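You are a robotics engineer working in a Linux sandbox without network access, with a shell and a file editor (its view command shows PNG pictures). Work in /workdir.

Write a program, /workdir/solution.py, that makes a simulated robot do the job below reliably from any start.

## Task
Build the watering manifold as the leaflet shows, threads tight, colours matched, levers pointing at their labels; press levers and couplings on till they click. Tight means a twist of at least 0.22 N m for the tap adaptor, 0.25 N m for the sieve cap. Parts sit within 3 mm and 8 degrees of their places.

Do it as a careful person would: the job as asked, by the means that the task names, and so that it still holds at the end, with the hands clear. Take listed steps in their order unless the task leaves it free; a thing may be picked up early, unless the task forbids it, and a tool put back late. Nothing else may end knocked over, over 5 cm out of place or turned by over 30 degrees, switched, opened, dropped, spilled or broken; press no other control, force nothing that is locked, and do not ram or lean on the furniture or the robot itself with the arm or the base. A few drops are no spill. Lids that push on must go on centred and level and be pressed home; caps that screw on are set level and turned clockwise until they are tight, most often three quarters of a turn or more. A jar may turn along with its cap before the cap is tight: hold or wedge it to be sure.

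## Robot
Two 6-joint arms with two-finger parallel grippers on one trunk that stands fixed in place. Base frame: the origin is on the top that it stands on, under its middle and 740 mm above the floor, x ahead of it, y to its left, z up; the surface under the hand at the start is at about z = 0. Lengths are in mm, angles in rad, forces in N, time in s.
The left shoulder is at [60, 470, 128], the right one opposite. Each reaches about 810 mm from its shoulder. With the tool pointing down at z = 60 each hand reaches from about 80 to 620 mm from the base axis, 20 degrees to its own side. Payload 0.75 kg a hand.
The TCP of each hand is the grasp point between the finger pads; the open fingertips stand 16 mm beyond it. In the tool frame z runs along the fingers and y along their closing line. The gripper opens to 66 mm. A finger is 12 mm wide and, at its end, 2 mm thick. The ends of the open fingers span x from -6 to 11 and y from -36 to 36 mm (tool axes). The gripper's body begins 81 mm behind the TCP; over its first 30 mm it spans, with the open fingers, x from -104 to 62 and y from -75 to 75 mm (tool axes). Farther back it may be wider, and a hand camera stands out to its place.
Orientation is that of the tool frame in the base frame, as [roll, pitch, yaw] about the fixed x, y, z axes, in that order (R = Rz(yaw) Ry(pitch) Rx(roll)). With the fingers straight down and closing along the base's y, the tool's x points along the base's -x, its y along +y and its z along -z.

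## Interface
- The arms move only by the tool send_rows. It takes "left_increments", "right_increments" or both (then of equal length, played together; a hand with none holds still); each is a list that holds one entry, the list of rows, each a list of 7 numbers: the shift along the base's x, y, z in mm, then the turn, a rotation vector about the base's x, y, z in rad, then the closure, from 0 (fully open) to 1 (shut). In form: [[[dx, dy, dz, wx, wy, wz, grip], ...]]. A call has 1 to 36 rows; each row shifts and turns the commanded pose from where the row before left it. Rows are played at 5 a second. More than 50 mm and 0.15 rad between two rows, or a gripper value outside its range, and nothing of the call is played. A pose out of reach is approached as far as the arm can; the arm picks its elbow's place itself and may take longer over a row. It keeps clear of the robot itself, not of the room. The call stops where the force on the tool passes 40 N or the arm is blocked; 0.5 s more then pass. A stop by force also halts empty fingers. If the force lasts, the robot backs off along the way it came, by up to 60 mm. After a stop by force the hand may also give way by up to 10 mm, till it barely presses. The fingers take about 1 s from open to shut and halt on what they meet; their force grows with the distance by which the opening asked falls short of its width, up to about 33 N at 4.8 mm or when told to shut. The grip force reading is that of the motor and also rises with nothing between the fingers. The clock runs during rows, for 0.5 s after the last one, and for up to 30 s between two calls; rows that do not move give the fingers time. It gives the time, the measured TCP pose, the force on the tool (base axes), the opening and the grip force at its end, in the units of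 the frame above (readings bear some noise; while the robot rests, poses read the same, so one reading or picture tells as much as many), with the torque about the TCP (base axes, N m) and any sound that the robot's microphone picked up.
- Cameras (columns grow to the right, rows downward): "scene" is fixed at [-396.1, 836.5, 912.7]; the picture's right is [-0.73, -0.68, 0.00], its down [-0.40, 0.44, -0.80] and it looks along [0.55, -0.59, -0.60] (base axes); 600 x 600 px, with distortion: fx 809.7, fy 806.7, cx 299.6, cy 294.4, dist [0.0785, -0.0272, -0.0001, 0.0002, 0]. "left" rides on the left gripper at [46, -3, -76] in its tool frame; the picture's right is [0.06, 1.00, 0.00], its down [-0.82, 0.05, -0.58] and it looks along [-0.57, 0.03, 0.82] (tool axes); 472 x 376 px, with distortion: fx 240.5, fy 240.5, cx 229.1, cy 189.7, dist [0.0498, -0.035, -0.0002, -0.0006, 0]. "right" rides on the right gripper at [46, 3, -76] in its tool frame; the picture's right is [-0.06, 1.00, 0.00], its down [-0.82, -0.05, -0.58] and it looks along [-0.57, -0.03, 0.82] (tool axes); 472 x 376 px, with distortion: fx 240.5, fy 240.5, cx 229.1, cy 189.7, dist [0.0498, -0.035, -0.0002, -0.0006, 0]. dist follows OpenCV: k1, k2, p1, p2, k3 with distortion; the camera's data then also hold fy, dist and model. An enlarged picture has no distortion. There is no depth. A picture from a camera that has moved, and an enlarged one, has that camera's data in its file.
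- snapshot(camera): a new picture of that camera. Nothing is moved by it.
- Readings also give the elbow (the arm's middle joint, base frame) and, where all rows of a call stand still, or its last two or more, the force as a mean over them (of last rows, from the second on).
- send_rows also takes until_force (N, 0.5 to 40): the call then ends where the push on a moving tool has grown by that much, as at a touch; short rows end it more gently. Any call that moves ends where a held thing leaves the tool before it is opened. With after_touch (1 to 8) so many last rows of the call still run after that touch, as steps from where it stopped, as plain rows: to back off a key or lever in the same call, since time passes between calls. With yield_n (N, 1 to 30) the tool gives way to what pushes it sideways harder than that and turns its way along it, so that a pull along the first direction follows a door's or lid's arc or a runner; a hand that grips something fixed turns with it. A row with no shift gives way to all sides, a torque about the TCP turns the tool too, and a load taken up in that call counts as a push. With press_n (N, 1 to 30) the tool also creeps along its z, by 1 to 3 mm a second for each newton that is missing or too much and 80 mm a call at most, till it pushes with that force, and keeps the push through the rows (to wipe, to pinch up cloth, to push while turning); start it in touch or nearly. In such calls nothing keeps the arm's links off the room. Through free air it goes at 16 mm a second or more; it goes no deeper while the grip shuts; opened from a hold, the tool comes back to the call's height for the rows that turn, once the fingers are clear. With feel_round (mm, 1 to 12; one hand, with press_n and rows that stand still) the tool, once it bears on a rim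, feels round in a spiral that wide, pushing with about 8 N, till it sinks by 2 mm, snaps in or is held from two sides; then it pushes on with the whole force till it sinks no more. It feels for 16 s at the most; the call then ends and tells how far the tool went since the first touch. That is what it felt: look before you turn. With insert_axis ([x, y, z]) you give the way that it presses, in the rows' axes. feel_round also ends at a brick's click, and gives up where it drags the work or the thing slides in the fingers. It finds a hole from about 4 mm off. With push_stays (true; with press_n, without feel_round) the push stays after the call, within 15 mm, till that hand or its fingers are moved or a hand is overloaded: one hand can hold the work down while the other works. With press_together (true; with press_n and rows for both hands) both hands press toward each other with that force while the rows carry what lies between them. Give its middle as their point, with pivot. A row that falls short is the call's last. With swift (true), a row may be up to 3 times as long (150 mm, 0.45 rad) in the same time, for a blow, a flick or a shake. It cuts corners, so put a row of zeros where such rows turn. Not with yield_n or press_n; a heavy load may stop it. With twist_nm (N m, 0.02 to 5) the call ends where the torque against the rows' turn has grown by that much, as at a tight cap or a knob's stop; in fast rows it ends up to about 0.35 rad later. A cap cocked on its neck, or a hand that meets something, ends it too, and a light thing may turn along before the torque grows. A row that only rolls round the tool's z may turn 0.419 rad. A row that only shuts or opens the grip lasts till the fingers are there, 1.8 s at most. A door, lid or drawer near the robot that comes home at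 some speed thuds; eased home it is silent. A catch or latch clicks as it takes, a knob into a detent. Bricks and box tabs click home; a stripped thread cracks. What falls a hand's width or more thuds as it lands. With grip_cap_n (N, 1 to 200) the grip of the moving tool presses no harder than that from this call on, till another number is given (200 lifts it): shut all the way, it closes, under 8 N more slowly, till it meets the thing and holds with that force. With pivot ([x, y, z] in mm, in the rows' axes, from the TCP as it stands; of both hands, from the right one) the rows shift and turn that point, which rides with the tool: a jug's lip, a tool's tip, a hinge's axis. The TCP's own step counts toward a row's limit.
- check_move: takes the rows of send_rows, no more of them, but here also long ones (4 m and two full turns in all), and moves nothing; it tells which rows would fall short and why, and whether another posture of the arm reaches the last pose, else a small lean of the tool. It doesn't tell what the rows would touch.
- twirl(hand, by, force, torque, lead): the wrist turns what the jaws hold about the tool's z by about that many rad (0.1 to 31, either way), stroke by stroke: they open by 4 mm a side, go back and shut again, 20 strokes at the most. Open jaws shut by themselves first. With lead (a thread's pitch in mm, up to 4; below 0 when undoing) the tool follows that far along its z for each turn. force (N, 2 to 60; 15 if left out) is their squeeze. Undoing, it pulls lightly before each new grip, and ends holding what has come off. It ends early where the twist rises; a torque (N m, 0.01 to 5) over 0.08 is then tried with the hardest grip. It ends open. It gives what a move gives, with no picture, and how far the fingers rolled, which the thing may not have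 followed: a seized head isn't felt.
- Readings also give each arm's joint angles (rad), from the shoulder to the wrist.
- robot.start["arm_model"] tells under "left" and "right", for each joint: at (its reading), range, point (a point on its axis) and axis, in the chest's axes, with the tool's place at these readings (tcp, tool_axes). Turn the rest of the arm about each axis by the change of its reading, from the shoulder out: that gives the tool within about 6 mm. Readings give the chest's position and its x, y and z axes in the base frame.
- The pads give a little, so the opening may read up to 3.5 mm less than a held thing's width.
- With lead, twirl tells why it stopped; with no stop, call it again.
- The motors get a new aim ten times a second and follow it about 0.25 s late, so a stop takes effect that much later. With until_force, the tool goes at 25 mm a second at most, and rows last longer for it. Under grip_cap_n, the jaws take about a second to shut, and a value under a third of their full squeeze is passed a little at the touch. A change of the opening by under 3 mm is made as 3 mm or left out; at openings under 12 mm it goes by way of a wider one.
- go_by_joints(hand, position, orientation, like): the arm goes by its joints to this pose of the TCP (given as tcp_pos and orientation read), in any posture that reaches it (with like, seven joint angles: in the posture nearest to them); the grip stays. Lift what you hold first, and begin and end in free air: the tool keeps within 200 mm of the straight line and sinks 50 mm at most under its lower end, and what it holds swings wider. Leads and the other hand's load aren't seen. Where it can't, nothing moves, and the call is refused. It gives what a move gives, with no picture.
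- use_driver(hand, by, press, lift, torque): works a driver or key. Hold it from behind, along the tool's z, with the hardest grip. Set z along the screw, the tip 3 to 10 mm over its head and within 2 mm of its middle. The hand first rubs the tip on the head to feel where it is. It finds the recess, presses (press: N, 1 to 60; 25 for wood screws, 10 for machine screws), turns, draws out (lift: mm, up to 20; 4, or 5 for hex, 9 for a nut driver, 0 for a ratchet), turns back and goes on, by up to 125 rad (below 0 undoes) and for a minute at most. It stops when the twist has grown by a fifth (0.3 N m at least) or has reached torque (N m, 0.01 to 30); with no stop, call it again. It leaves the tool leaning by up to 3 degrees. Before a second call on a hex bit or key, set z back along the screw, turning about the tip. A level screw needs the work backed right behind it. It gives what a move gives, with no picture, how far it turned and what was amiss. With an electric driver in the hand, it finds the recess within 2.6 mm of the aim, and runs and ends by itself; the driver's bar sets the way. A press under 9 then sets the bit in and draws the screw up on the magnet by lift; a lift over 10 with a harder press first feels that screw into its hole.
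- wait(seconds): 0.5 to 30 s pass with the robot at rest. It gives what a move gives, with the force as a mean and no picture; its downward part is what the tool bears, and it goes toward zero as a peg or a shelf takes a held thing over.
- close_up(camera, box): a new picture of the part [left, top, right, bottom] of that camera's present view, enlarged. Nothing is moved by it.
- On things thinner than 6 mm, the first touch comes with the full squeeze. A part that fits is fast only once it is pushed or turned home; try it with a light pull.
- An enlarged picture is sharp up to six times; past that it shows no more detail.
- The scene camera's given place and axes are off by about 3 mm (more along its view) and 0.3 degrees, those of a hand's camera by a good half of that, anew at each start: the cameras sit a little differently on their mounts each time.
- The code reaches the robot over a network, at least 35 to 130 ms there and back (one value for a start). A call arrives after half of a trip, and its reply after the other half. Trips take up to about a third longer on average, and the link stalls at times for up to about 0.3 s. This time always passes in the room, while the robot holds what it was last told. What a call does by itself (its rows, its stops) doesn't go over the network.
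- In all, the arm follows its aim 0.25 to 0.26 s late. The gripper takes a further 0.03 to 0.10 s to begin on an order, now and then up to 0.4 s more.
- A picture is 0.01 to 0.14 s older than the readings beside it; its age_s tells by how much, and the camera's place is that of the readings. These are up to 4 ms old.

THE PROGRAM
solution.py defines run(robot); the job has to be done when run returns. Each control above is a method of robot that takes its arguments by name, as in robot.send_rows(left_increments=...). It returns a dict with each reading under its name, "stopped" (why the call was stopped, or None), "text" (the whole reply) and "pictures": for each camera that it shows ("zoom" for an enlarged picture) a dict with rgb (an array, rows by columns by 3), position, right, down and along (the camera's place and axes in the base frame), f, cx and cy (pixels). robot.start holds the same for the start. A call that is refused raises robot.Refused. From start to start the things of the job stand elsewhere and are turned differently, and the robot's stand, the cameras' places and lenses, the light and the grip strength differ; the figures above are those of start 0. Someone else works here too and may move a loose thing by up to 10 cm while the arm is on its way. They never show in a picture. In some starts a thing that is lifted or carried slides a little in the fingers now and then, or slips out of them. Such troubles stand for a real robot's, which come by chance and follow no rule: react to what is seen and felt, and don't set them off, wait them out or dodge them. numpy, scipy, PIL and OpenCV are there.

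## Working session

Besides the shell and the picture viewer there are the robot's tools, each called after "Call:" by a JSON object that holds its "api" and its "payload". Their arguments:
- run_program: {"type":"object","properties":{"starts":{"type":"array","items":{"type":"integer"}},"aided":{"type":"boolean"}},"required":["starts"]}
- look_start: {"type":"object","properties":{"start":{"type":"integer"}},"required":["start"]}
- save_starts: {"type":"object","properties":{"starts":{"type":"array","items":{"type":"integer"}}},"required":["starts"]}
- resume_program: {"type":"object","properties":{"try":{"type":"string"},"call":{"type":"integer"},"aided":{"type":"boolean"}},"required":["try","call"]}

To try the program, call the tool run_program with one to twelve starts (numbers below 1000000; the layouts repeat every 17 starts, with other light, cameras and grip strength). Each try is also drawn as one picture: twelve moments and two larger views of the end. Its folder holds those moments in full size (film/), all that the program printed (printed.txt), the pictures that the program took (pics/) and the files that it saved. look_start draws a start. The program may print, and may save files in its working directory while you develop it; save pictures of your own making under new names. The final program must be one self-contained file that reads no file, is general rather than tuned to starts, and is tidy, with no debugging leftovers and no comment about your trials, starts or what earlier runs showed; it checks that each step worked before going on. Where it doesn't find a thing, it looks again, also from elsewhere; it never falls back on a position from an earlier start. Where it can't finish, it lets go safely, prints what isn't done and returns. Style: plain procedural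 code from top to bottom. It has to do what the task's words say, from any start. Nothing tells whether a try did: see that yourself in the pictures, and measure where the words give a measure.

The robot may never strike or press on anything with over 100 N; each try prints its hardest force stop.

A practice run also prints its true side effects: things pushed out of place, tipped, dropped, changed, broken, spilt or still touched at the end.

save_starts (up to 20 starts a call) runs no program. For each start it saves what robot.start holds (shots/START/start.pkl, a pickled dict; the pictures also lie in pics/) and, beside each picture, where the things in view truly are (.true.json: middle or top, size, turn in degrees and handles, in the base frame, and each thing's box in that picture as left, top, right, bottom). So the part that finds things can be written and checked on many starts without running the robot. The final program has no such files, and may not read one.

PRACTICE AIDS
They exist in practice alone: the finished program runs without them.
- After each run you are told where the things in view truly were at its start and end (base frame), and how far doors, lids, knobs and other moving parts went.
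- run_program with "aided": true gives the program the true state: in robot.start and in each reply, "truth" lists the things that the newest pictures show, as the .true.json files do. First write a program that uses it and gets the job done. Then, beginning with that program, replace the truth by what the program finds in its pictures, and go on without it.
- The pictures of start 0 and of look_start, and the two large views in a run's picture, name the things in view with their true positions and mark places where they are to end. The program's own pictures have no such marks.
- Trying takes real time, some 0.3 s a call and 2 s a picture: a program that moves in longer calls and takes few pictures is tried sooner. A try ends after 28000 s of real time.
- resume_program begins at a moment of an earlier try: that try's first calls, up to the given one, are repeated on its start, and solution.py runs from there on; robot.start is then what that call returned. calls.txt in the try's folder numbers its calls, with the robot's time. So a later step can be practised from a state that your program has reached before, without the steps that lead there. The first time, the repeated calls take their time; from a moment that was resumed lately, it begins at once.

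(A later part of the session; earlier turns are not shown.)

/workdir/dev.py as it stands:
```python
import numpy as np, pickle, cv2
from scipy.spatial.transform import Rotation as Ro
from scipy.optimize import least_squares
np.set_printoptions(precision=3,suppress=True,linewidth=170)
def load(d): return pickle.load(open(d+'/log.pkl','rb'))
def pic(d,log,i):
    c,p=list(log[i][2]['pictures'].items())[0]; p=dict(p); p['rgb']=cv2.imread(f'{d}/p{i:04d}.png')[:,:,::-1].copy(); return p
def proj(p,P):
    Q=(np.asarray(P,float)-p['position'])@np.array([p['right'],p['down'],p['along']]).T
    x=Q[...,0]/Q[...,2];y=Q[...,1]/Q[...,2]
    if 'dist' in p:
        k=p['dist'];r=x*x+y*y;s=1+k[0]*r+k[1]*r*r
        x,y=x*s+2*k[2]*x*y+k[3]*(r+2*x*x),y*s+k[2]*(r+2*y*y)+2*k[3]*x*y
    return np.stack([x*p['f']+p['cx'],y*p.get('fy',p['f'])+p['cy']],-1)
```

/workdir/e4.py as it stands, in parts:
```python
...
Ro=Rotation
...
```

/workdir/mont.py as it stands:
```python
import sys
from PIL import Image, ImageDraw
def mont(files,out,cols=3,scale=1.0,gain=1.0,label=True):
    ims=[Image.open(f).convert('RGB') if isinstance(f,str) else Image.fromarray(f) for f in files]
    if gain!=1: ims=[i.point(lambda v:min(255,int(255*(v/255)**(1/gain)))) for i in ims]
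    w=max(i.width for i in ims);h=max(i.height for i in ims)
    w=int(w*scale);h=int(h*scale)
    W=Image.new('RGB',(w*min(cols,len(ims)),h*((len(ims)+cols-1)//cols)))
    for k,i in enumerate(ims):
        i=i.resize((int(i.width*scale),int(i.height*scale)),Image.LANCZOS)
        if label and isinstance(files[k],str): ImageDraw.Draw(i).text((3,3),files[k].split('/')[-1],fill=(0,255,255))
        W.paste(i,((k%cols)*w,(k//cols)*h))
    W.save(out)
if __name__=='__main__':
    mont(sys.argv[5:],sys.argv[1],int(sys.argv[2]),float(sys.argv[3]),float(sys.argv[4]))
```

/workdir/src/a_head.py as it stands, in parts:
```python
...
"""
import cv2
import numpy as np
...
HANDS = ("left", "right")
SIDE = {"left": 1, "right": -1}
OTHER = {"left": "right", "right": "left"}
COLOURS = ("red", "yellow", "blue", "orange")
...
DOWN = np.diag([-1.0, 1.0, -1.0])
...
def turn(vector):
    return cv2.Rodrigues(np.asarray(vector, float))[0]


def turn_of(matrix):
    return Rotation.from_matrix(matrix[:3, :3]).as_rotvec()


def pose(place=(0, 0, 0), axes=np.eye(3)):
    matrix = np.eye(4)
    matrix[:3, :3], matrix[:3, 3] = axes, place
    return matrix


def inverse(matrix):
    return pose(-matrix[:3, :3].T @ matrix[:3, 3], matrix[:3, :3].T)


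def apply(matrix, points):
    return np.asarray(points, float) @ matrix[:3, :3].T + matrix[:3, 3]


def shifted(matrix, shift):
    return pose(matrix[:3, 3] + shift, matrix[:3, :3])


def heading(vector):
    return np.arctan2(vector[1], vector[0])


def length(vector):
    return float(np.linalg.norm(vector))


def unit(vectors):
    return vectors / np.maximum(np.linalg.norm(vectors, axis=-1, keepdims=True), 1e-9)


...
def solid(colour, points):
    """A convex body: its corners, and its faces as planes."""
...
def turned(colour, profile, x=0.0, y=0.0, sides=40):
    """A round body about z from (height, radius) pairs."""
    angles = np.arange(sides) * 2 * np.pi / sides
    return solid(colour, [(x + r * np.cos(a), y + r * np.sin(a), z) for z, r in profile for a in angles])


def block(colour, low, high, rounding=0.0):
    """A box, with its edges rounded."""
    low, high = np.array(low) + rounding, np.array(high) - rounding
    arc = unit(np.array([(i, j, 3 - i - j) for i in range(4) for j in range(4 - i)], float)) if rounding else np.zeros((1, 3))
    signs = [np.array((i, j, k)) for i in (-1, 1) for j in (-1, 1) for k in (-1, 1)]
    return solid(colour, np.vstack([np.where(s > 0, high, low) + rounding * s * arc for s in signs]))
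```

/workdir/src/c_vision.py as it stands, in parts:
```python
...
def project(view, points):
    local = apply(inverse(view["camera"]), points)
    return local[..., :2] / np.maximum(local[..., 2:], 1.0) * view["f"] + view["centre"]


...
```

View /workdir/v/m1.png

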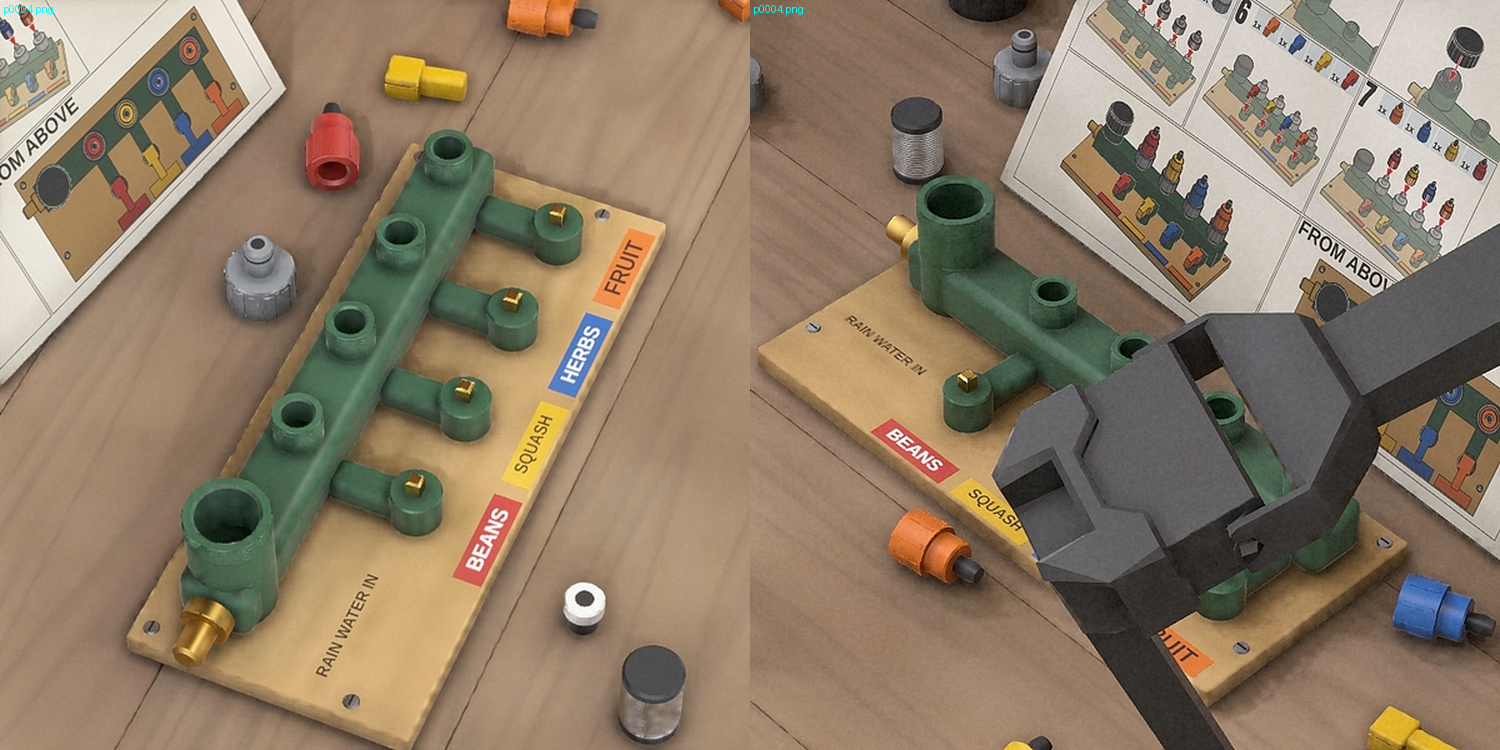

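```bash
cd /workdir && export OMP_NUM_THREADS=1 OPENBLAS_NUM_THREADS=1 && python3 mont.py v/m1.png 2 1.25 1.2 shots/7/pics/000_scene.png shots/1/pics/000_scene.png
```

```text
(no output)
```

View /workdir/v/m1.png

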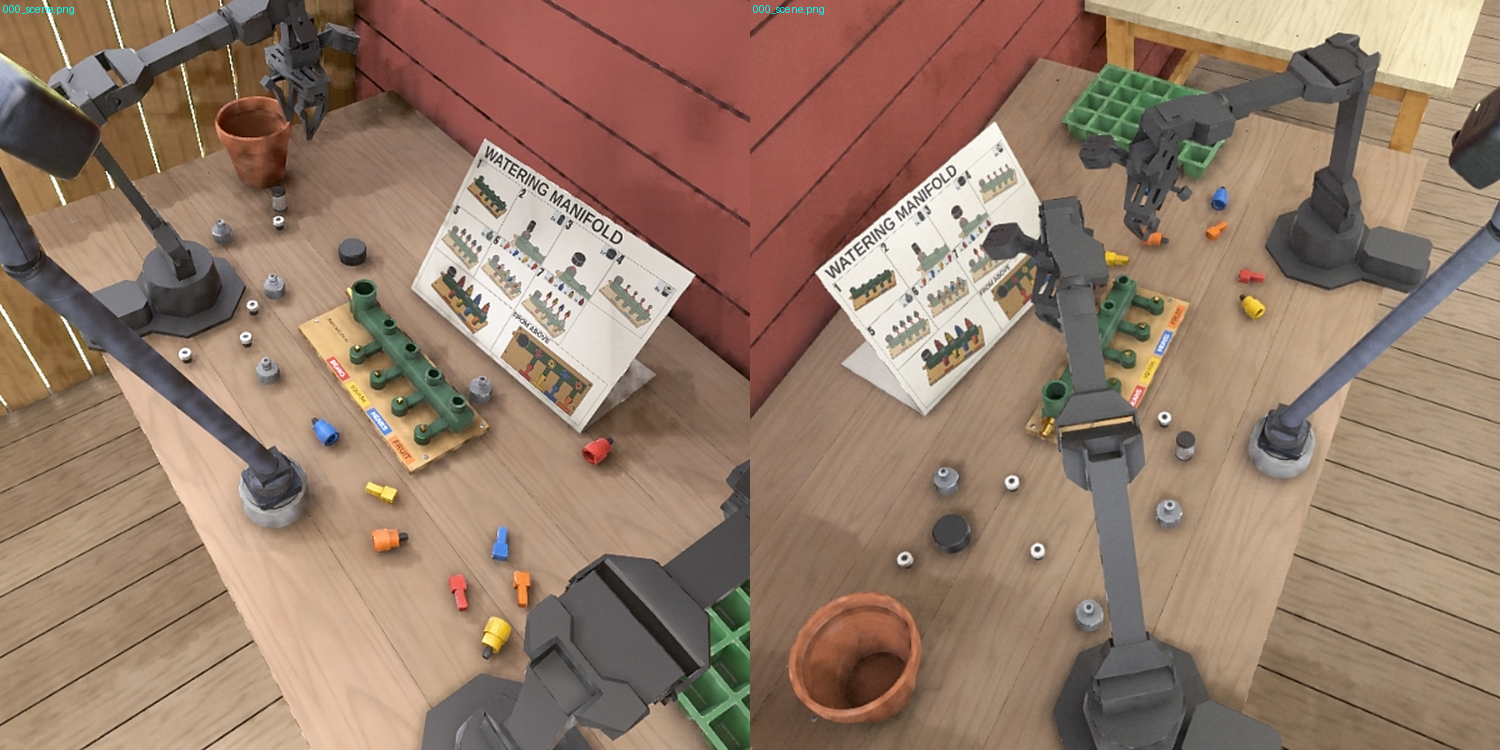

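```bash
cd /workdir && export OMP_NUM_THREADS=1 OPENBLAS_NUM_THREADS=1 && cat > t.py <<'E'
from dev import *
p=pickle.load(open('shots/7/start.pkl','rb'))['pictures']['scene']
U=np.array([(486,139),(695,275),(581,432),(412,289)])/1.25
def C(x):
    a,b,yaw,w,h,l=x
    P=np.array([(h*np.sin(l),w/2,h*np.cos(l)),(h*np.sin(l),-w/2,h*np.cos(l)),(0,-w/2,0),(0,w/2,0)])
    return P@Ro.from_rotvec([0,0,yaw]).as_matrix().T+[a,b,0]
s=least_squares(lambda x:(proj(p,C(x))-U).ravel(),[450,0,0,400,280,.4]);print(s.x,s.fun)
# pot: rim extreme points, base
def pot(p,rim,base):
    def f(x):
        a=np.linspace(0,2*np.pi,200)
        R=proj(p,np.stack([x[0]+x[2]*np.cos(a),x[1]+x[2]*np.sin(a),0*a+x[3]],-1));B=proj(p,np.stack([x[0]+x[4]*np.cos(a),x[1]+x[4]*np.sin(a),0*a],-1))
        return np.r_[[R[:,0].min(),R[:,0].max(),R[:,1].min()]-np.array(rim)/1.25,[B[:,0].min(),B[:,0].max(),B[:,1].max()]-np.array(base)/1.25]
    s=least_squares(f,[400,700,70,130,40]);print(s.x,s.fun)
pot(p,(215,291,96),(237,286,188))
E
python3 t.py
```

```text
[455.41   52.709   0.109 420.934 303.314   0.513] [-0.222  0.296  0.194 -0.235 -0.222  0.195  0.245 -0.248]
[352.858 738.078  77.592 136.192  53.863] [-0.036 -0.031  0.011  0.032  0.04  -0.011]
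```

```bash
cd /workdir && df -h /workdir | tail -1 && du -sh runs && ls runs/008_start0/pics | wc -l && ls runs/008_start0/*.png | wc -l && cat runs/008_start0/pics/$(ls runs/008_start0/pics | grep zoom.json | sed -n 5p) && python3 -c "
import pickle
st=pickle.load(open('shots/0/start.pkl','rb'));print({k:v for k,v in st['pictures']['left'].items() if k!='rgb'})
l=pickle.load(open('runs/008_start0/log.pkl','rb'))
for e in l[3:5]: print(e[0],e[2])
"
cat > src/b_shapes.py <<'E'


# ---------------------------------------------------------------- what the things look like

# Hue range (degrees) and strength ramp of the coloured materials; brightness range of the neutral ones.
HUES = {"red": (-28, 20, 0.45, 0.65), "orange": (-67, -30, 0.55, 0.75), "yellow": (-102, -70, 0.62, 0.85),
        "blue": (110, 165, 0.25, 0.45), "green": (-170, -112, 0.12, 0.3), "brass": (-95, -50, 0.25, 0.5),
        "clay": (-50, -15, 0.5, 0.65)}
SHADES = {"white": (1.15, 9), "grey": (0.5, 2.2), "black": (0, 0.68), "mesh": (0.6, 2.2), "plain": (0, 9)}

# The board's frame lies on the table under the middle of the four outlets, with y toward the sieve.
OUTLET_Y = dict(zip(COLOURS, (97.5, 32.5, -32.5, -97.5)))
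SOCKET_Y, STEM_X, LABEL_X = 177.5, -65.0, -105.0
PLATE_TOP, DISC_TOP, STEM_TOP, NECK_TOP, SOCKET_TOP = 11.0, 32.6, 43.0, 63.3, 80.3


def board_solids():
    solids = [block("board", (-114.8, -137.1, 0.5), (39, 221.7, PLATE_TOP)),
              block("green", (-19.4, -122.2, 10.2), (19.4, 201.2, 46.8), 7.5),
              turned("green", [(PLATE_TOP, 21.1), (SOCKET_TOP, 22.4)], 0, SOCKET_Y),
              turned("bore", [(SOCKET_TOP, 16.2), (SOCKET_TOP + 0.05, 16.2)], 0, SOCKET_Y),
              block("unknown", (-13, 200, 15), (13, 236, 41), 7)]
    for colour, y in OUTLET_Y.items():
        stem = [(DISC_TOP, 3.3), (STEM_TOP - 1, 3.3), (STEM_TOP, 2.3)]
        solids += [block(colour, (LABEL_X - 8, y - 28, PLATE_TOP), (LABEL_X + 8, y + 28, PLATE_TOP + 0.1)),
                   turned("green", [(40, 13.4), (NECK_TOP, 13.4)], 0, y),
                   turned("bore", [(NECK_TOP, 8.43), (NECK_TOP + 0.05, 8.43)], 0, y),
                   block("green", (STEM_X, y - 9.7, 9.7), (0, y + 9.7, 30), 8.8),
                   turned("green", [(PLATE_TOP, 13.6), (DISC_TOP, 13.6)], STEM_X, y),
                   solid("brass", [(STEM_X + i * r, y + j * r, z) for z, r in stem for i in (-1, 1) for j in (-1, 1)])]
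    return solids + [turned("grey", [(PLATE_TOP, 3.85), (PLATE_TOP + 0.6, 3.85)], x, y, 16)
                     for x in (29.4, -79.8) for y in (212.3, -128.7)]


def part_solids(kind, colour):
    """A part as it sits on the manifold, with the origin in the middle of its underside."""
    if kind == "sieve":
        return [turned("black", [(0, 14.5), (1, 15.5), (5, 15.5)]), turned("mesh", [(5, 15), (41, 15)]),
                turned("black", [(41, 15.5), (45, 15.5), (46, 14.5)])]
    if kind == "cap":
        return [turned("black", [(0, 27), (27, 27), (28, 26)])]
    if kind == "valve":
        return [turned("black", [(0, 7.75), (14, 7.75)]), turned("white", [(14, 10.5), (22, 10.5), (23, 9.5)]),
                turned("black", [(23, 5), (23.05, 5)])]
    if kind == "adaptor":
        return [turned("grey", [(0, 19), (22, 19), (23, 18)]), turned("grey", [(23, 8), (41, 8), (43, 6)]),
                turned("black", [(43, 4), (43.05, 4)])]
    if kind == "lever":
        return [block(colour, (-10, -10, 0), (10, 10, 16), 1.5), block(colour, (-36, -6.5, 2), (-8, 6.5, 16), 2)]
    return [turned(colour, [(0, 15), (23, 15)]), turned(colour, [(23, 12), (38, 12)]),
            turned("black", [(38, 5.5), (50, 5)])]


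def finger_solids(opening):
    """The fingers as they hide things from the hand's camera, in the tool's frame."""
    sections = [(17, -7, 7.5, 3.5), (-70, -22, 26, 35)]
    return [solid("unknown", [(x, side * (opening / 2 + y), z) for z, back, front, thick in sections
                              for x in (back, front) for y in (-1, thick)]) for side in (-1, 1)]


def hand_points(opening):
    """Points all over the fingers and the gripper's body, in the tool's frame."""
    fingers = [(x * (6.5 + 0.18 * back), side * (opening / 2 + y * (2 + 0.36 * back)), 16 - back)
               for back in (0, 8, 18, 30, 45, 62, 80) for x in (-1, 0, 1) for y in (0, 1) for side in (-1, 1)]
    body = [(x, y, z) for x in np.linspace(-104, 62, 7) for y in np.linspace(-75, 75, 7) for z in (-81, -130)]
    return np.array(fingers + body + [(x, y, -200) for x in (-50, 50) for y in (-50, 50)])


BOARD = board_solids()
LEAFLET = [solid("unknown", [(x, y, z) for x, z in ((0, 0), (148, 264), (200, 0)) for y in (-211, 211)])]
POT = [turned("unknown", [(0, 54), (137, 79)], sides=16)]
POST = [turned("unknown", [(0, 58), (110, 58)], sides=16), turned("unknown", [(110, 35), (260, 35)], -35, sides=8)]
ARM_FOOT = [turned("unknown", [(0, 108), (12, 108)], -10, sides=16), turned("unknown", [(0, 70), (150, 60)], sides=16)]

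# Spots of plain colour by which the large things are recognised.
BOARD_MARKS = {"green": [(0, y, 47) for y in range(-110, 160, 12)]
               + [(x, y, 31) for x in (-70, -55, -40) for y in OUTLET_Y.values()],
               **{colour: [(LABEL_X, y + step, PLATE_TOP) for step in range(-24, 25, 8)] for colour, y in OUTLET_Y.items()}}
LEAFLET_MARKS = {"white": [(0.49 * up, y, 0.87 * up) for up in (8, 25, 100, 170, 240, 290) for y in range(-200, 201, 25)]}
POT_MARKS = {"clay": [(r * np.cos(a), r * np.sin(a), z) for z, r in ((15, 48), (70, 60), (130, 72))
                      for a in np.arange(12) * np.pi / 6]}
E
cat > src/d_arms.py <<'E'


# ---------------------------------------------------------------- the arms

JOINT_AXES = (Z, Y, Y, Z, Y, Z)
LINKS = np.array([(0, 0, 0), (60, 0, 300), (0, 0, 0), (0, 0, 300), (0, 0, 0), (0, 0, 200)], float)
LOWEST = np.array([-2.6, -1.6, 0.5, -2.0, 0.35, -2.85])
HIGHEST = np.array([2.6, 1.17, 2.75, 2.0, 2.15, 2.85])
# How far each joint's aim must lead it before it moves, how far it droops, and its stiffness (N mm a rad).
FRICTION = np.array([1.5, 8.0, 5.5, 2.5, 2.0, 2.5]) * 1e-3
DROOP = np.array([0, -12, 8, 0, -15, 0]) * 1e-3
STIFFNESS = np.array([100, 100, 75, 20, 50, 20]) * 1e3


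class Trouble(Exception):
    """A step did not go as it should."""


def make_arm(robot, hand):
    chest = pose(robot.start["chest position"], np.transpose(robot.start["chest axes"]))
    arm = SimpleNamespace(hand=hand, shoulder=apply(chest, robot.start["arm_model"][hand]["point"][1]),
                          errors=np.zeros(13), slack=np.zeros(6), opening=66.0, load=None)
    read(arm, robot.start)
    return arm


def read(arm, reply):
    mirror = -SIDE[arm.hand]
    arm.joints = np.delete(reply[arm.hand + "_joint angles"], 2) * [mirror, 1, 1, mirror, 1, mirror]
    arm.reading = pose(reply[arm.hand + "_tcp_pos"],
                       Rotation.from_euler("xyz", reply[arm.hand + "_orientation"]).as_matrix())
    arm.width, arm.force = reply[arm.hand + "_grip_width"], np.array(reply[arm.hand + "_ft_force"])


def links(arm, joints):
    """The tool's pose at these joint angles, and how each joint shifts the tool."""
    place, points, axes = pose(arm.shoulder), [], []
    for angle, axis, link in zip(joints, JOINT_AXES, LINKS):
        points.append(place[:3, 3])
        axes.append(place[:3, :3] @ axis)
        place = place @ pose(axes=turn(axis * angle)) @ pose(link)
    return place, np.cross(axes, place[:3, 3] - points)


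def tool_pose(arm, joints=None, errors=None):
    """Where the tool truly is: errors holds the joints' offsets, the camera's on its mount, and the height's."""
    joints, errors = arm.joints if joints is None else joints, arm.errors if errors is None else errors
    return shifted(links(arm, joints + errors[:6])[0], errors[12] * Z)


def mount(errors):
    return pose(errors[6:9], turn(errors[9:12]))


def joints_for(arm, tool):
    """The joint readings at which the tool truly has this pose."""
    wrist = apply(tool, -LINKS[5]) - arm.shoulder - arm.errors[12] * Z
    upper, lower, crook = length(LINKS[1]), length(LINKS[3]), np.arctan2(LINKS[1, 0], LINKS[1, 2])
    bend = np.arccos(np.clip((wrist @ wrist - upper ** 2 - lower ** 2) / (2 * upper * lower), -1, 1))
    slope = np.arctan2(length(wrist[:2]), wrist[2]) - np.arctan2(lower * np.sin(bend), upper + lower * np.cos(bend))
    rest = turn(-Y * (slope + bend)) @ turn(-Z * heading(wrist)) @ tool[:3, :3]
    return np.array([heading(wrist), slope - crook, bend + crook, heading(rest[:, 2]),
                     np.arccos(np.clip(rest[2, 2], -1, 1)), np.arctan2(rest[2, 1], -rest[2, 0])]) - arm.errors[:6]


def reachable(arm, tool, margin=0.0):
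    joints = joints_for(arm, tool)
    return bool(((joints > LOWEST + margin) & (joints < HIGHEST - margin)).all())


def send(job, arm, aims, touching):
    """Leads the motors' aim through these joint angles, a row for each."""
    rows, marks = [], []
    last = arm.joints + arm.slack
    for aim in aims:
        here, there = links(arm, last + DROOP)[0], links(arm, aim + DROOP)[0]
        step = np.append(there[:3, 3] - here[:3, 3], turn_of(there[:3, :3] @ here[:3, :3].T))
        count = int(max(length(step[:3]) / 48, length(step[3:]) / 0.145)) + 1
        rows += [(step / count).tolist() + [float(1 - arm.opening / 66)]] * count
        marks += list(np.linspace(last, aim, count + 1)[1:])
        last = aim
    for first in range(0, len(rows), 36):
        reply = job.robot.send_rows(**{arm.hand + "_increments": [rows[first:first + 36]]})
        read(arm, reply)
        if reply["stopped"]:
            arm.slack = np.zeros(6)
            raise Trouble(f"the {arm.hand} arm stopped: {reply['stopped']}")
        lead = marks[min(first + 36, len(rows)) - 1] - arm.joints
        arm.slack = lead if touching else np.clip(lead, -FRICTION, FRICTION)
    return reply


def follow(job, arm, path, touching=False):
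    """Moves the tool through these poses, each joint's aim leading it by what its friction takes."""
    joints, slack, aims = arm.joints, np.clip(arm.slack, -FRICTION, FRICTION), []
    for tool in path:
        change = joints_for(arm, tool) - joints
        moving = abs(change) > 1e-3
        joints, slack = joints + change * moving, np.where(moving, np.sign(change) * FRICTION, slack)
        aims.append(joints + slack)
    return send(job, arm, aims, touching)


def blend(first, second, share):
    axes = turn(share * turn_of(second[:3, :3] @ first[:3, :3].T)) @ first[:3, :3]
    return pose(first[:3, 3] + share * (second[:3, 3] - first[:3, 3]), axes)


def paced(corners, pace):
    """Poses along straight legs through the corners, starting and ending gently, at most pace mm apart."""
    legs = [max(length(b[:3, 3] - a[:3, 3]) / pace, length(turn_of(b[:3, :3] @ a[:3, :3].T)) / 0.12, 1e-6)
            for a, b in zip(corners, corners[1:])]
    count = int(sum(legs) + 2.2)
    speeds = np.minimum(np.minimum(np.arange(count) + 1, count - np.arange(count)) / 3, 1) * np.ones(count)
    places = np.interp(np.cumsum(speeds) / speeds.sum() * sum(legs), np.append(0, np.cumsum(legs)), range(len(corners)))
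    starts = np.minimum(places.astype(int), len(legs) - 1)
    return [blend(corners[i], corners[i + 1], place - i) for i, place in zip(starts, places)]


def move(job, arm, goal, pace=20.0, touching=False):
    return follow(job, arm, paced([tool_pose(arm), goal], pace), touching)


def settle(job, arm, goal, across=0.6, upward=1.2):
    """Brings the tool to a pose in free air, in ever smaller steps till it is there."""
    for _ in range(6):
        miss = goal[:3, 3] - tool_pose(arm)[:3, 3]
        if length(miss[:2]) < across and abs(miss[2]) < upward:
            return
        move(job, arm, goal)


def set_opening(job, arm, opening, touching=False):
    arm.opening = float(np.clip(opening, 0, 66))
    send(job, arm, [arm.joints + arm.slack], touching)


def gap(points, bodies, limit=40.0):
    """How far these points keep from the bodies, (solids, pose) each; below 0 where they are inside one."""
    for solids, place in bodies:
        local = apply(inverse(place), points)
        middles, radii = np.array([part["middle"] for part in solids]), np.array([part["radius"] for part in solids])
        near = np.linalg.norm(local - middles[:, None], axis=2) < radii[:, None] + max(limit, 0)
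        for number in np.flatnonzero(near.any(1)):
            planes = solids[number]["planes"]
            limit = min(limit, (local[near[number]] @ planes[:, :3].T + planes[:, 3]).max(1).min())
    return limit


def bodies_of(job, *without):
    """All that stands on the table, but for these parts and those in the hands."""
    skipped = list(without) + [arm.load for arm in job.arms.values()]
    parts = [(part.solids, part.place) for part in job.parts if not any(part is other for other in skipped)]
    return parts + list(job.fixtures.values())


def swing(arm, start, goal, height, radius):
    """The corners of a way that rises to a height, draws in to a radius about the shoulder and swings over."""
    ends = []
    for end in (start, goal):
        out = (end[:3, 3] - arm.shoulder) * [1, 1, 0]
        high = shifted(end, Z * max(height - end[2, 3], 0))
        ends.append((high, shifted(high, -unit(out) * max(length(out) - radius, 0))))
    joints = [joints_for(arm, inner) for _, inner in ends]
    polar = [np.array([heading(out), length(out[:2]), out[2]]) for out in (inner[:3, 3] - arm.shoulder for _, inner in ends)]
    arc = []
    for share in np.linspace(0, 1, int(max(abs(joints[1] - joints[0]) / [0.12, 0.25, 0.25, 0.4, 0.4, 0.4])) + 2):
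        angle, out, up = polar[0] + share * (polar[1] - polar[0])
        axes = tool_pose(arm, joints[0] + share * (joints[1] - joints[0]))[:3, :3]
        arc.append(pose(arm.shoulder + [out * np.cos(angle), out * np.sin(angle), up], axes))
    return [start, ends[0][0]] + arc + [ends[1][0], goal]


def travel(job, arm, goal):
    """Takes the hand, with what it holds, to a pose by the lowest and most direct way that is clear."""
    points, bodies, start = hand_points(arm.width), bodies_of(job), tool_pose(arm)
    if arm.load:
        points = np.vstack([points] + [apply(arm.load.in_hand, part["points"][::5]) for part in arm.load.solids])
    enough = min(25, gap(apply(start, points), bodies) - 2, gap(apply(goal, points), bodies) - 2)
    best, best_gap = None, -np.inf
    for height, radius in [(h, r) for h in (110, 150, 190, 230) for r in (900, 480, 400, 320)] + [(320, 400)]:
        corners = swing(arm, start, goal, height, radius)
        if all(reachable(arm, corner, -0.1) for corner in corners[1:]):
            room = gap(np.vstack([apply(tool, points) for tool in paced(corners, 30)]), bodies, 25)
            if room > best_gap:
                best, best_gap = corners, room
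            if room >= enough:
                break
    if best is None or best_gap < min(0, enough):
        raise Trouble(f"no clear way for the {arm.hand} arm")
    follow(job, arm, paced(best, 36))


def park(job, arm):
    goal = pose(arm.shoulder * [1, 1, 0] + [250, 0, 280], DOWN)
    if length(goal[:3, 3] - tool_pose(arm)[:3, 3]) > 30:
        travel(job, arm, goal)


def take_turn(job, hand):
    """The arm that is to work next, with the other one out of its way."""
    park(job, job.arms[OTHER[hand]])
    return job.arms[hand]
E
sed -i 's/^import cv2$/from types import SimpleNamespace\n\nimport cv2/' src/a_head.py
cat > lib.py <<'E'
import glob,os,pickle
for _f in sorted(glob.glob('/workdir/src/*.py')): exec(compile(open(_f).read(),_f,'exec'))
np.set_printoptions(precision=3,suppress=True,linewidth=170)
from mont import mont
def load(d): return pickle.load(open(d+'/log.pkl','rb'))
def show(view,items,sc=1):
    im=np.clip(view['rgb'],0,255).astype(np.uint8).copy()
    if sc!=1: im=cv2.resize(im,None,fx=sc,fy=sc,interpolation=cv2.INTER_CUBIC)
    for P,col in items:
        if len(P)==0: continue
        for u in (project(view,P)+.5)*sc-.5:
            if abs(u).max()<4000: cv2.circle(im,(int(u[0]*8),int(u[1]*8)),7,col,-1,cv2.LINE_AA,3)
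    return im
E
cat > t.py <<'E'
from lib import *
log=load('runs/008_start0');R=SimpleNamespace(start=log[0][2])
for h in HANDS:
    a=make_arm(R,h);E=[]
    for n,kw,r,t in log[1:]:
        if n=='send_rows':
            read(a,r);T=tool_pose(a);E.append(np.r_[T[:3,3]-a.reading[:3,3],1000*turn_of(T[:3,:3]@a.reading[:3,:3].T),1000*(joints_for(a,T)-a.joints)])
    print(np.mean(E,0),np.std(E,0))
E
python3 t.py
```

```text
/dev/vda        252G  2.6G   79G   4% /
435M	runs
134
65
{"position": [259.8, 98.9, 298.0], "right": [0.6392, 0.7689, -0.0174], "down": [0.6236, -0.5049, 0.5969], "along": [0.4501, -0.3924, -0.8022], "f": 485.8, "cx": 222.1, "cy": 338.2, "age_s": 0.033}{'position': array([291.5,  98. , 321.9]), 'right': array([-0.0543,  0.9985,  0.0132]), 'down': array([0.8224, 0.0372, 0.5676]), 'along': array([ 0.5663,  0.0417, -0.8232]), 'f': 240.5, 'cx': 229.1, 'cy': 189.7, 'fy': 240.5, 'dist': array([ 0.0498, -0.035 , -0.0002, -0.0006,  0.    ]), 'model': 'radial', 'age_s': 0.024}
send_rows {'stopped': None, 'text': "time: 9.7\nleft_tcp_pos: [335.3, 42.9, 178.2]\nleft_orientation: [3.141, -0.066, 1.857]\nleft_ft_force: [-4.2, 6.5, -3.8]\nleft_moment: [-0.13, -0.02, 0.0]\nleft_grip_width: 66.0\nleft_gripper_force: 0.1\nleft_joint angles: [1.005, 0.625, 0.0, 0.81, -0.019, 1.772, -0.283]\nleft_elbow: [180.1, 281.0, 337.1]\nright_tcp_pos: [301.2, -499.0, 332.3]\nright_orientation: [3.138, -0.012, -3.138]\nright_ft_force: [-0.2, 0.6, -1.6]\nright_moment: [-0.01, -0.07, 0.04]\nright_grip_width: 66.0\nright_gripper_force: 0.0\nright_joint angles: [-0.122, -0.318, 0.0, 1.546, 0.002, 1.927, -0.126]\nright_elbow: [22.9, -465.0, 432.2]\nleft joints allow a turn about the tool's z of: [2.618, -3.316]\nchest position: [0.0, 0.1, 128.1]\nchest axes: [[1.0, 0.0, 0.0], [0.0, 1.0,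 0.0], [0.0, 0.0, 1.0]]", 'time': 9.7, 'left_tcp_pos': [335.3, 42.9, 178.2], 'left_orientation': [3.141, -0.066, 1.857], 'left_ft_force': [-4.2, 6.5, -3.8], 'left_moment': [-0.13, -0.02, 0.0], 'left_grip_width': 66.0, 'left_gripper_force': 0.1, 'left_joint angles': [1.005, 0.625, 0.0, 0.81, -0.019, 1.772, -0.283], 'left_elbow': [180.1, 281.0, 337.1], 'right_tcp_pos': [301.2, -499.0, 332.3], 'right_orientation': [3.138, -0.012, -3.138], 'right_ft_force': [-0.2, 0.6, -1.6], 'right_moment': [-0.01, -0.07, 0.04], 'right_grip_width': 66.0, 'right_gripper_force': 0.0, 'right_joint angles': [-0.122, -0.318, 0.0, 1.546, 0.002, 1.927, -0.126], 'right_elbow': [22.9, -465.0, 432.2], "left joints allow a turn about the tool's z of": [2.618, -3.316], 'chest position': [0.0, 0.1, 128.1], 'chest axes': [[1.0, 0.0, 0.0], [0.0, 1.0, 0.0], [0.0, 0.0, 1.0]], 'pictures': {}}
close_up {'stopped': None, 'text': '0.98 times; it has an f, cx and cy of its own', '0.98 times; it has an f, cx and cy of its own': '', 'pictures': {'zoom': {'position': array([321. ,  81.2, 256.9]), 'right': array([0.9403, 0.3403, 0.0042]), 'down': array([ 0.2886, -0.8036,  0.5206]), 'along': array([ 0.1806, -0.4883, -0.8538]), 'f': 236.6, 'cx': 227.5, 'cy': 189.8, 'age_s': 0.034}}}
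[ 0.377  0.082 -0.206  0.309  0.779 -0.4   -0.    -0.     0.    -0.    -0.    -0.   ] [0.264 0.392 0.353 0.82  1.02  1.07  0.    0.    0.    0.    0.    0.   ]
[ 0.019  0.228 -0.283  0.183  1.23   0.798 -0.    -0.     0.     0.    -0.    -0.   ] [0.237 0.312 0.35  1.065 1.101 0.892 0.    0.    0.    0.    0.    0.   ]
```

```bash
cd /workdir && export OMP_NUM_THREADS=1 OPENBLAS_NUM_THREADS=1 && cat > t.py <<'E'
from lib import *
for s in (0,5):
  log=load(f'runs/008_start{s}');R=SimpleNamespace(start=log[0][2])
  for h in HANDS:
    a=make_arm(R,h);Q=[];K=[]
    for n,kw,r,t in log[1:]:
        if n=='send_rows' and t['h']==h:
            read(a,r);Q.append(a.joints);K.append(joints_for(a,a.reading))
    Q=np.array(Q);K=np.array(K);u=2*np.pi/4096
    print(abs(np.exp(2j*np.pi*Q/u).mean(0)),abs(np.exp(2j*np.pi*K/u).mean(0)),(Q-K).std(0)*1000,(Q-K).mean(0)*1000)
E
python3 t.py
```

```text
[0.145 0.13  0.189 0.153 0.063 0.176] [0.271 0.208 0.06  0.169 0.143 0.096] [0.649 1.047 1.604 1.004 1.164 0.923] [ 0.5    2.25  -2.297 -0.562  0.607  1.495]
[0.029 0.085 0.15  0.078 0.132 0.351] [0.194 0.27  0.115 0.049 0.121 0.289] [0.745 0.98  1.413 0.933 1.29  1.106] [ 0.364  1.594 -1.07   0.682  0.048 -0.196]
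[0.173 0.334 0.166 0.066 0.195 0.038] [0.082 0.198 0.214 0.242 0.093 0.017] [0.754 1.059 2.058 0.955 1.259 0.786] [ 0.223  3.298 -4.195 -0.432  1.272  0.874]
[0.093 0.016 0.208 0.197 0.055 0.263] [0.37  0.073 0.101 0.103 0.115 0.064] [0.73  1.391 2.582 0.817 1.865 0.999] [-0.144  0.646  0.364  0.681 -0.375 -0.986]
```

```bash
cd /workdir && export OMP_NUM_THREADS=1 OPENBLAS_NUM_THREADS=1 && cat > t.py <<'E'
from lib import *
log=load('runs/007_start9');R=SimpleNamespace(start=log[0][2]);a=make_arm(R,'left')
for n,kw,r,t in log[1:32]:
    read(a,r);print(r['left_tcp_pos'],r['left_orientation'],(a.joints*1000).round(),(tool_pose(a)[:3,3]-a.reading[:3,3]).round(1),r['right_tcp_pos'],r['right_joint angles'])
E
python3 t.py
```

```text
[326.3, 153.7, 149.2] [3.123, -0.014, 3.135] [-871.  222. 1546.    2. 1398. -864.] [ 0.9 -0.2 -0.5] [287.6, -29.6, 243.7] [1.094, 0.592, 0.0, 0.642, 0.002, 1.929, 1.091]
[326.7, 153.3, 148.8] [3.123, -0.014, 3.137] [-871.  223. 1545.    2. 1396. -866.] [ 0.9 -0.3 -0.2] [287.6, -29.6, 243.6] [1.094, 0.59, 0.0, 0.642, 0.002, 1.929, 1.091]
[326.8, 153.2, 148.9] [3.124, -0.014, 3.136] [-871.  223. 1545.    2. 1396. -866.] [ 0.8 -0.2 -0.3] [287.5, -29.6, 243.6] [1.094, 0.59, 0.0, 0.642, 0.002, 1.929, 1.091]
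[327.0, 152.8, 149.3] [3.124, -0.012, 3.137] [-871.  223. 1543.    2. 1396. -866.] [ 0.9 -0.2 -0.1] [287.5, -29.7, 243.6] [1.094, 0.59, 0.0, 0.644, 0.002, 1.929, 1.091]
[327.8, 152.0, 148.8] [3.124, -0.012, 3.137] [-871.  229. 1539.    2. 1396. -866.] [ 0.9 -0.3 -1. ] [287.5, -29.7, 243.6] [1.094, 0.59, 0.0, 0.644, 0.002, 1.929, 1.091]
[330.1, 151.3, 149.3] [3.128, -0.011, 3.138] [-867.  232. 1531.    2. 1396. -864.] [ 1.2 -0.1 -0.4] [287.5, -29.7, 243.6] [1.094, 0.59, 0.0, 0.644, 0.002, 1.929, 1.091]
[332.2, 152.1, 148.7] [3.128, -0.011, 3.138] [-864.  236. 1529.    2. 1396. -860.] [ 0.5 -0.6 -0.9] [287.5, -29.7, 243.6] [1.094, 0.59, 0.0, 0.644, 0.002, 1.929, 1.091]
[333.6, 151.2, 148.9] [3.128, -0.009, 3.138] [-862.  239. 1520.    2. 1398. -859.] [ 1.  -0.6  0.3] [287.4, -29.7, 243.6] [1.094, 0.59, 0.0, 0.644, 0.002, 1.929, 1.091]
[336.6, 151.5, 148.6] [3.128, -0.011, 3.138] [-857.  244. 1515.    2. 1400. -853.] [ 0.2 -0.3 -0.1] [287.4, -29.7, 243.6] [1.094, 0.59, 0.0, 0.644, 0.002, 1.929, 1.091]
[338.2, 151.3, 148.4] [3.128, -0.011, 3.138] [-853.  250. 1508.    2. 1401. -850.] [ 1.  -0.3 -0.4] [287.4, -29.7, 243.6] [1.094, 0.59, 0.0, 0.644, 0.002, 1.929, 1.091]
[338.5, 151.4, 148.4] [3.128, -0.011, 3.138] [-853.  250. 1508.    2. 1401. -850.] [ 0.7 -0.4 -0.4] [287.4, -29.7, 243.6] [1.094, 0.59, 0.0, 0.644, 0.002, 1.927, 1.091]
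[338.4, 151.4, 148.4] [3.128, -0.011, 3.138] [-853.  250. 1508.    2. 1401. -850.] [ 0.8 -0.4 -0.4] [287.4, -29.8, 243.6] [1.094, 0.59, 0.0, 0.644, 0.002, 1.927, 1.091]
[336.4, 150.3, 147.8] [3.126, -0.012, 3.138] [-859.  250. 1510.    2. 1401. -853.] [ 0.6 -0.5 -0.4] [287.4, -29.8, 243.6] [1.094, 0.59, 0.0, 0.644, 0.002, 1.927, 1.091]
[334.4, 150.9, 145.7] [3.122, -0.014, 3.138] [-860.  250. 1518.    2. 1398. -857.] [ 1.3 -0.3 -0.6] [287.4, -29.8, 243.7] [1.094, 0.588, 0.0, 0.644, 0.002, 1.927, 1.091]
[332.8, 150.8, 144.0] [3.119, -0.017, 3.138] [-864.  250. 1525.    2. 1396. -860.] [ 0.7 -0.2 -0.9] [287.4, -29.8, 243.7] [1.094, 0.588, 0.0, 0.646, 0.002, 1.927, 1.091]
[330.4, 150.7, 143.0] [3.117, -0.019, 3.138] [-869.  248. 1531.    2. 1395. -864.] [ 0.6 -0.4 -0.8] [287.4, -29.8, 243.7] [1.094, 0.588, 0.0, 0.646, 0.002, 1.927, 1.091]
[330.2, 150.3, 142.0] [3.117, -0.019, 3.138] [-869.  248. 1534.    2. 1391. -866.] [ 0.8 -0.  -0.7] [287.4, -29.8, 243.7] [1.094, 0.588, 0.0, 0.646, 0.002, 1.927, 1.091]
[329.8, 150.4, 140.3] [3.119, -0.018, 3.138] [-871.  248. 1541.    2. 1384. -866.] [ 0.3 -0.3 -1.1] [287.4, -29.8, 243.7] [1.094, 0.588, 0.0, 0.646, 0.002, 1.927, 1.091]
[330.1, 150.2, 139.2] [3.121, -0.015, 3.138] [-871.  246. 1545.    2. 1377. -866.] [ 0.2 -0.4 -0.3] [287.4, -29.8, 243.7] [1.094, 0.588, 0.0, 0.646, 0.002, 1.927, 1.091]
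[330.2, 150.0, 138.8] [3.123, -0.014, 3.138] [-871.  246. 1546.    2. 1374. -866.] [ 0.3 -0.4 -0.2] [287.4, -29.8, 243.8] [1.094, 0.588, 0.0, 0.646, 0.002, 1.927, 1.091]
[329.9, 150.3, 136.5] [3.123, -0.014, 3.138] [-871.  246. 1555.    2. 1365. -866.] [ 0.2 -0.3 -0.5] [287.4, -29.8, 243.8] [1.094, 0.588, 0.0, 0.646, 0.002, 1.927, 1.091]
[329.7, 150.1, 135.3] [3.124, -0.012, 3.138] [-871.  246. 1559.    2. 1360. -866.] [ 0.4 -0.  -0.5] [287.3, -29.8, 243.8] [1.094, 0.588, 0.0, 0.646, 0.002, 1.927, 1.091]
[329.6, 150.2, 135.3] [3.124, -0.012, 3.138] [-871.  246. 1559.    2. 1360. -866.] [ 0.5 -0.1 -0.5] [287.3, -29.8, 243.8] [1.094, 0.588, 0.0, 0.646, 0.002, 1.927, 1.091]
[328.9, 151.1, 135.4] [3.121, -0.016, 3.138] [-871.  246. 1559.    2. 1365. -866.] [ 0.5 -0.3 -0.6] [287.3, -29.8, 243.8] [1.094, 0.588, 0.0, 0.646, 0.002, 1.927, 1.091]
[328.6, 151.9, 135.7] [3.117, -0.019, 3.138] [-871.  246. 1559.    2. 1370. -866.] [ 0.2 -0.3 -0.9] [287.3, -29.8, 243.9] [1.094, 0.588, 0.0, 0.646, 0.002, 1.927, 1.091]
[327.9, 152.4, 136.2] [3.114, -0.021, 3.138] [-871.  246. 1557.    2. 1375. -866.] [ 0.6 -0.4 -0.7] [287.3, -29.8, 243.9] [1.094, 0.588, 0.0, 0.646, 0.002, 1.927, 1.091]
[328.0, 152.4, 137.1] [3.112, -0.022, 3.138] [-871.  244. 1553.    2. 1381. -866.] [ 0.4 -0.3  0.4] [287.3, -29.8, 243.9] [1.094, 0.588, 0.0, 0.646, 0.002, 1.927, 1.091]
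[327.9, 152.2, 139.2] [3.112, -0.022, 3.138] [-871.  244. 1546.    2. 1388. -866.] [ 0.8 -0.5  0.3] [287.3, -29.8, 243.9] [1.094, 0.588, 0.0, 0.646, 0.002, 1.927, 1.091]
[330.0, 149.8, 124.0] [3.134, -0.003, 3.138] [-871.  248. 1595.    2. 1307. -866.] [ 0.5 -0.3 -0.6] [287.3, -29.8, 243.9] [1.094, 0.588, 0.0, 0.646, 0.002, 1.927, 1.091]
[329.5, 150.3, 122.8] [3.134, -0.003, 3.138] [-871.  248. 1599.    2. 1304. -866.] [ 0.7 -0.4 -0.5] [287.3, -29.8, 244.0] [1.094, 0.588, 0.0, 0.646, 0.002, 1.927, 1.091]
[328.9, 151.2, 139.2] [3.114, -0.021, 3.138] [-871.  248. 1543.    2. 1386. -866.] [ 0.6 -0.4 -0.5] [287.3, -29.8, 244.0] [1.094, 0.588, 0.0, 0.646, 0.002, 1.927, 1.091]
```

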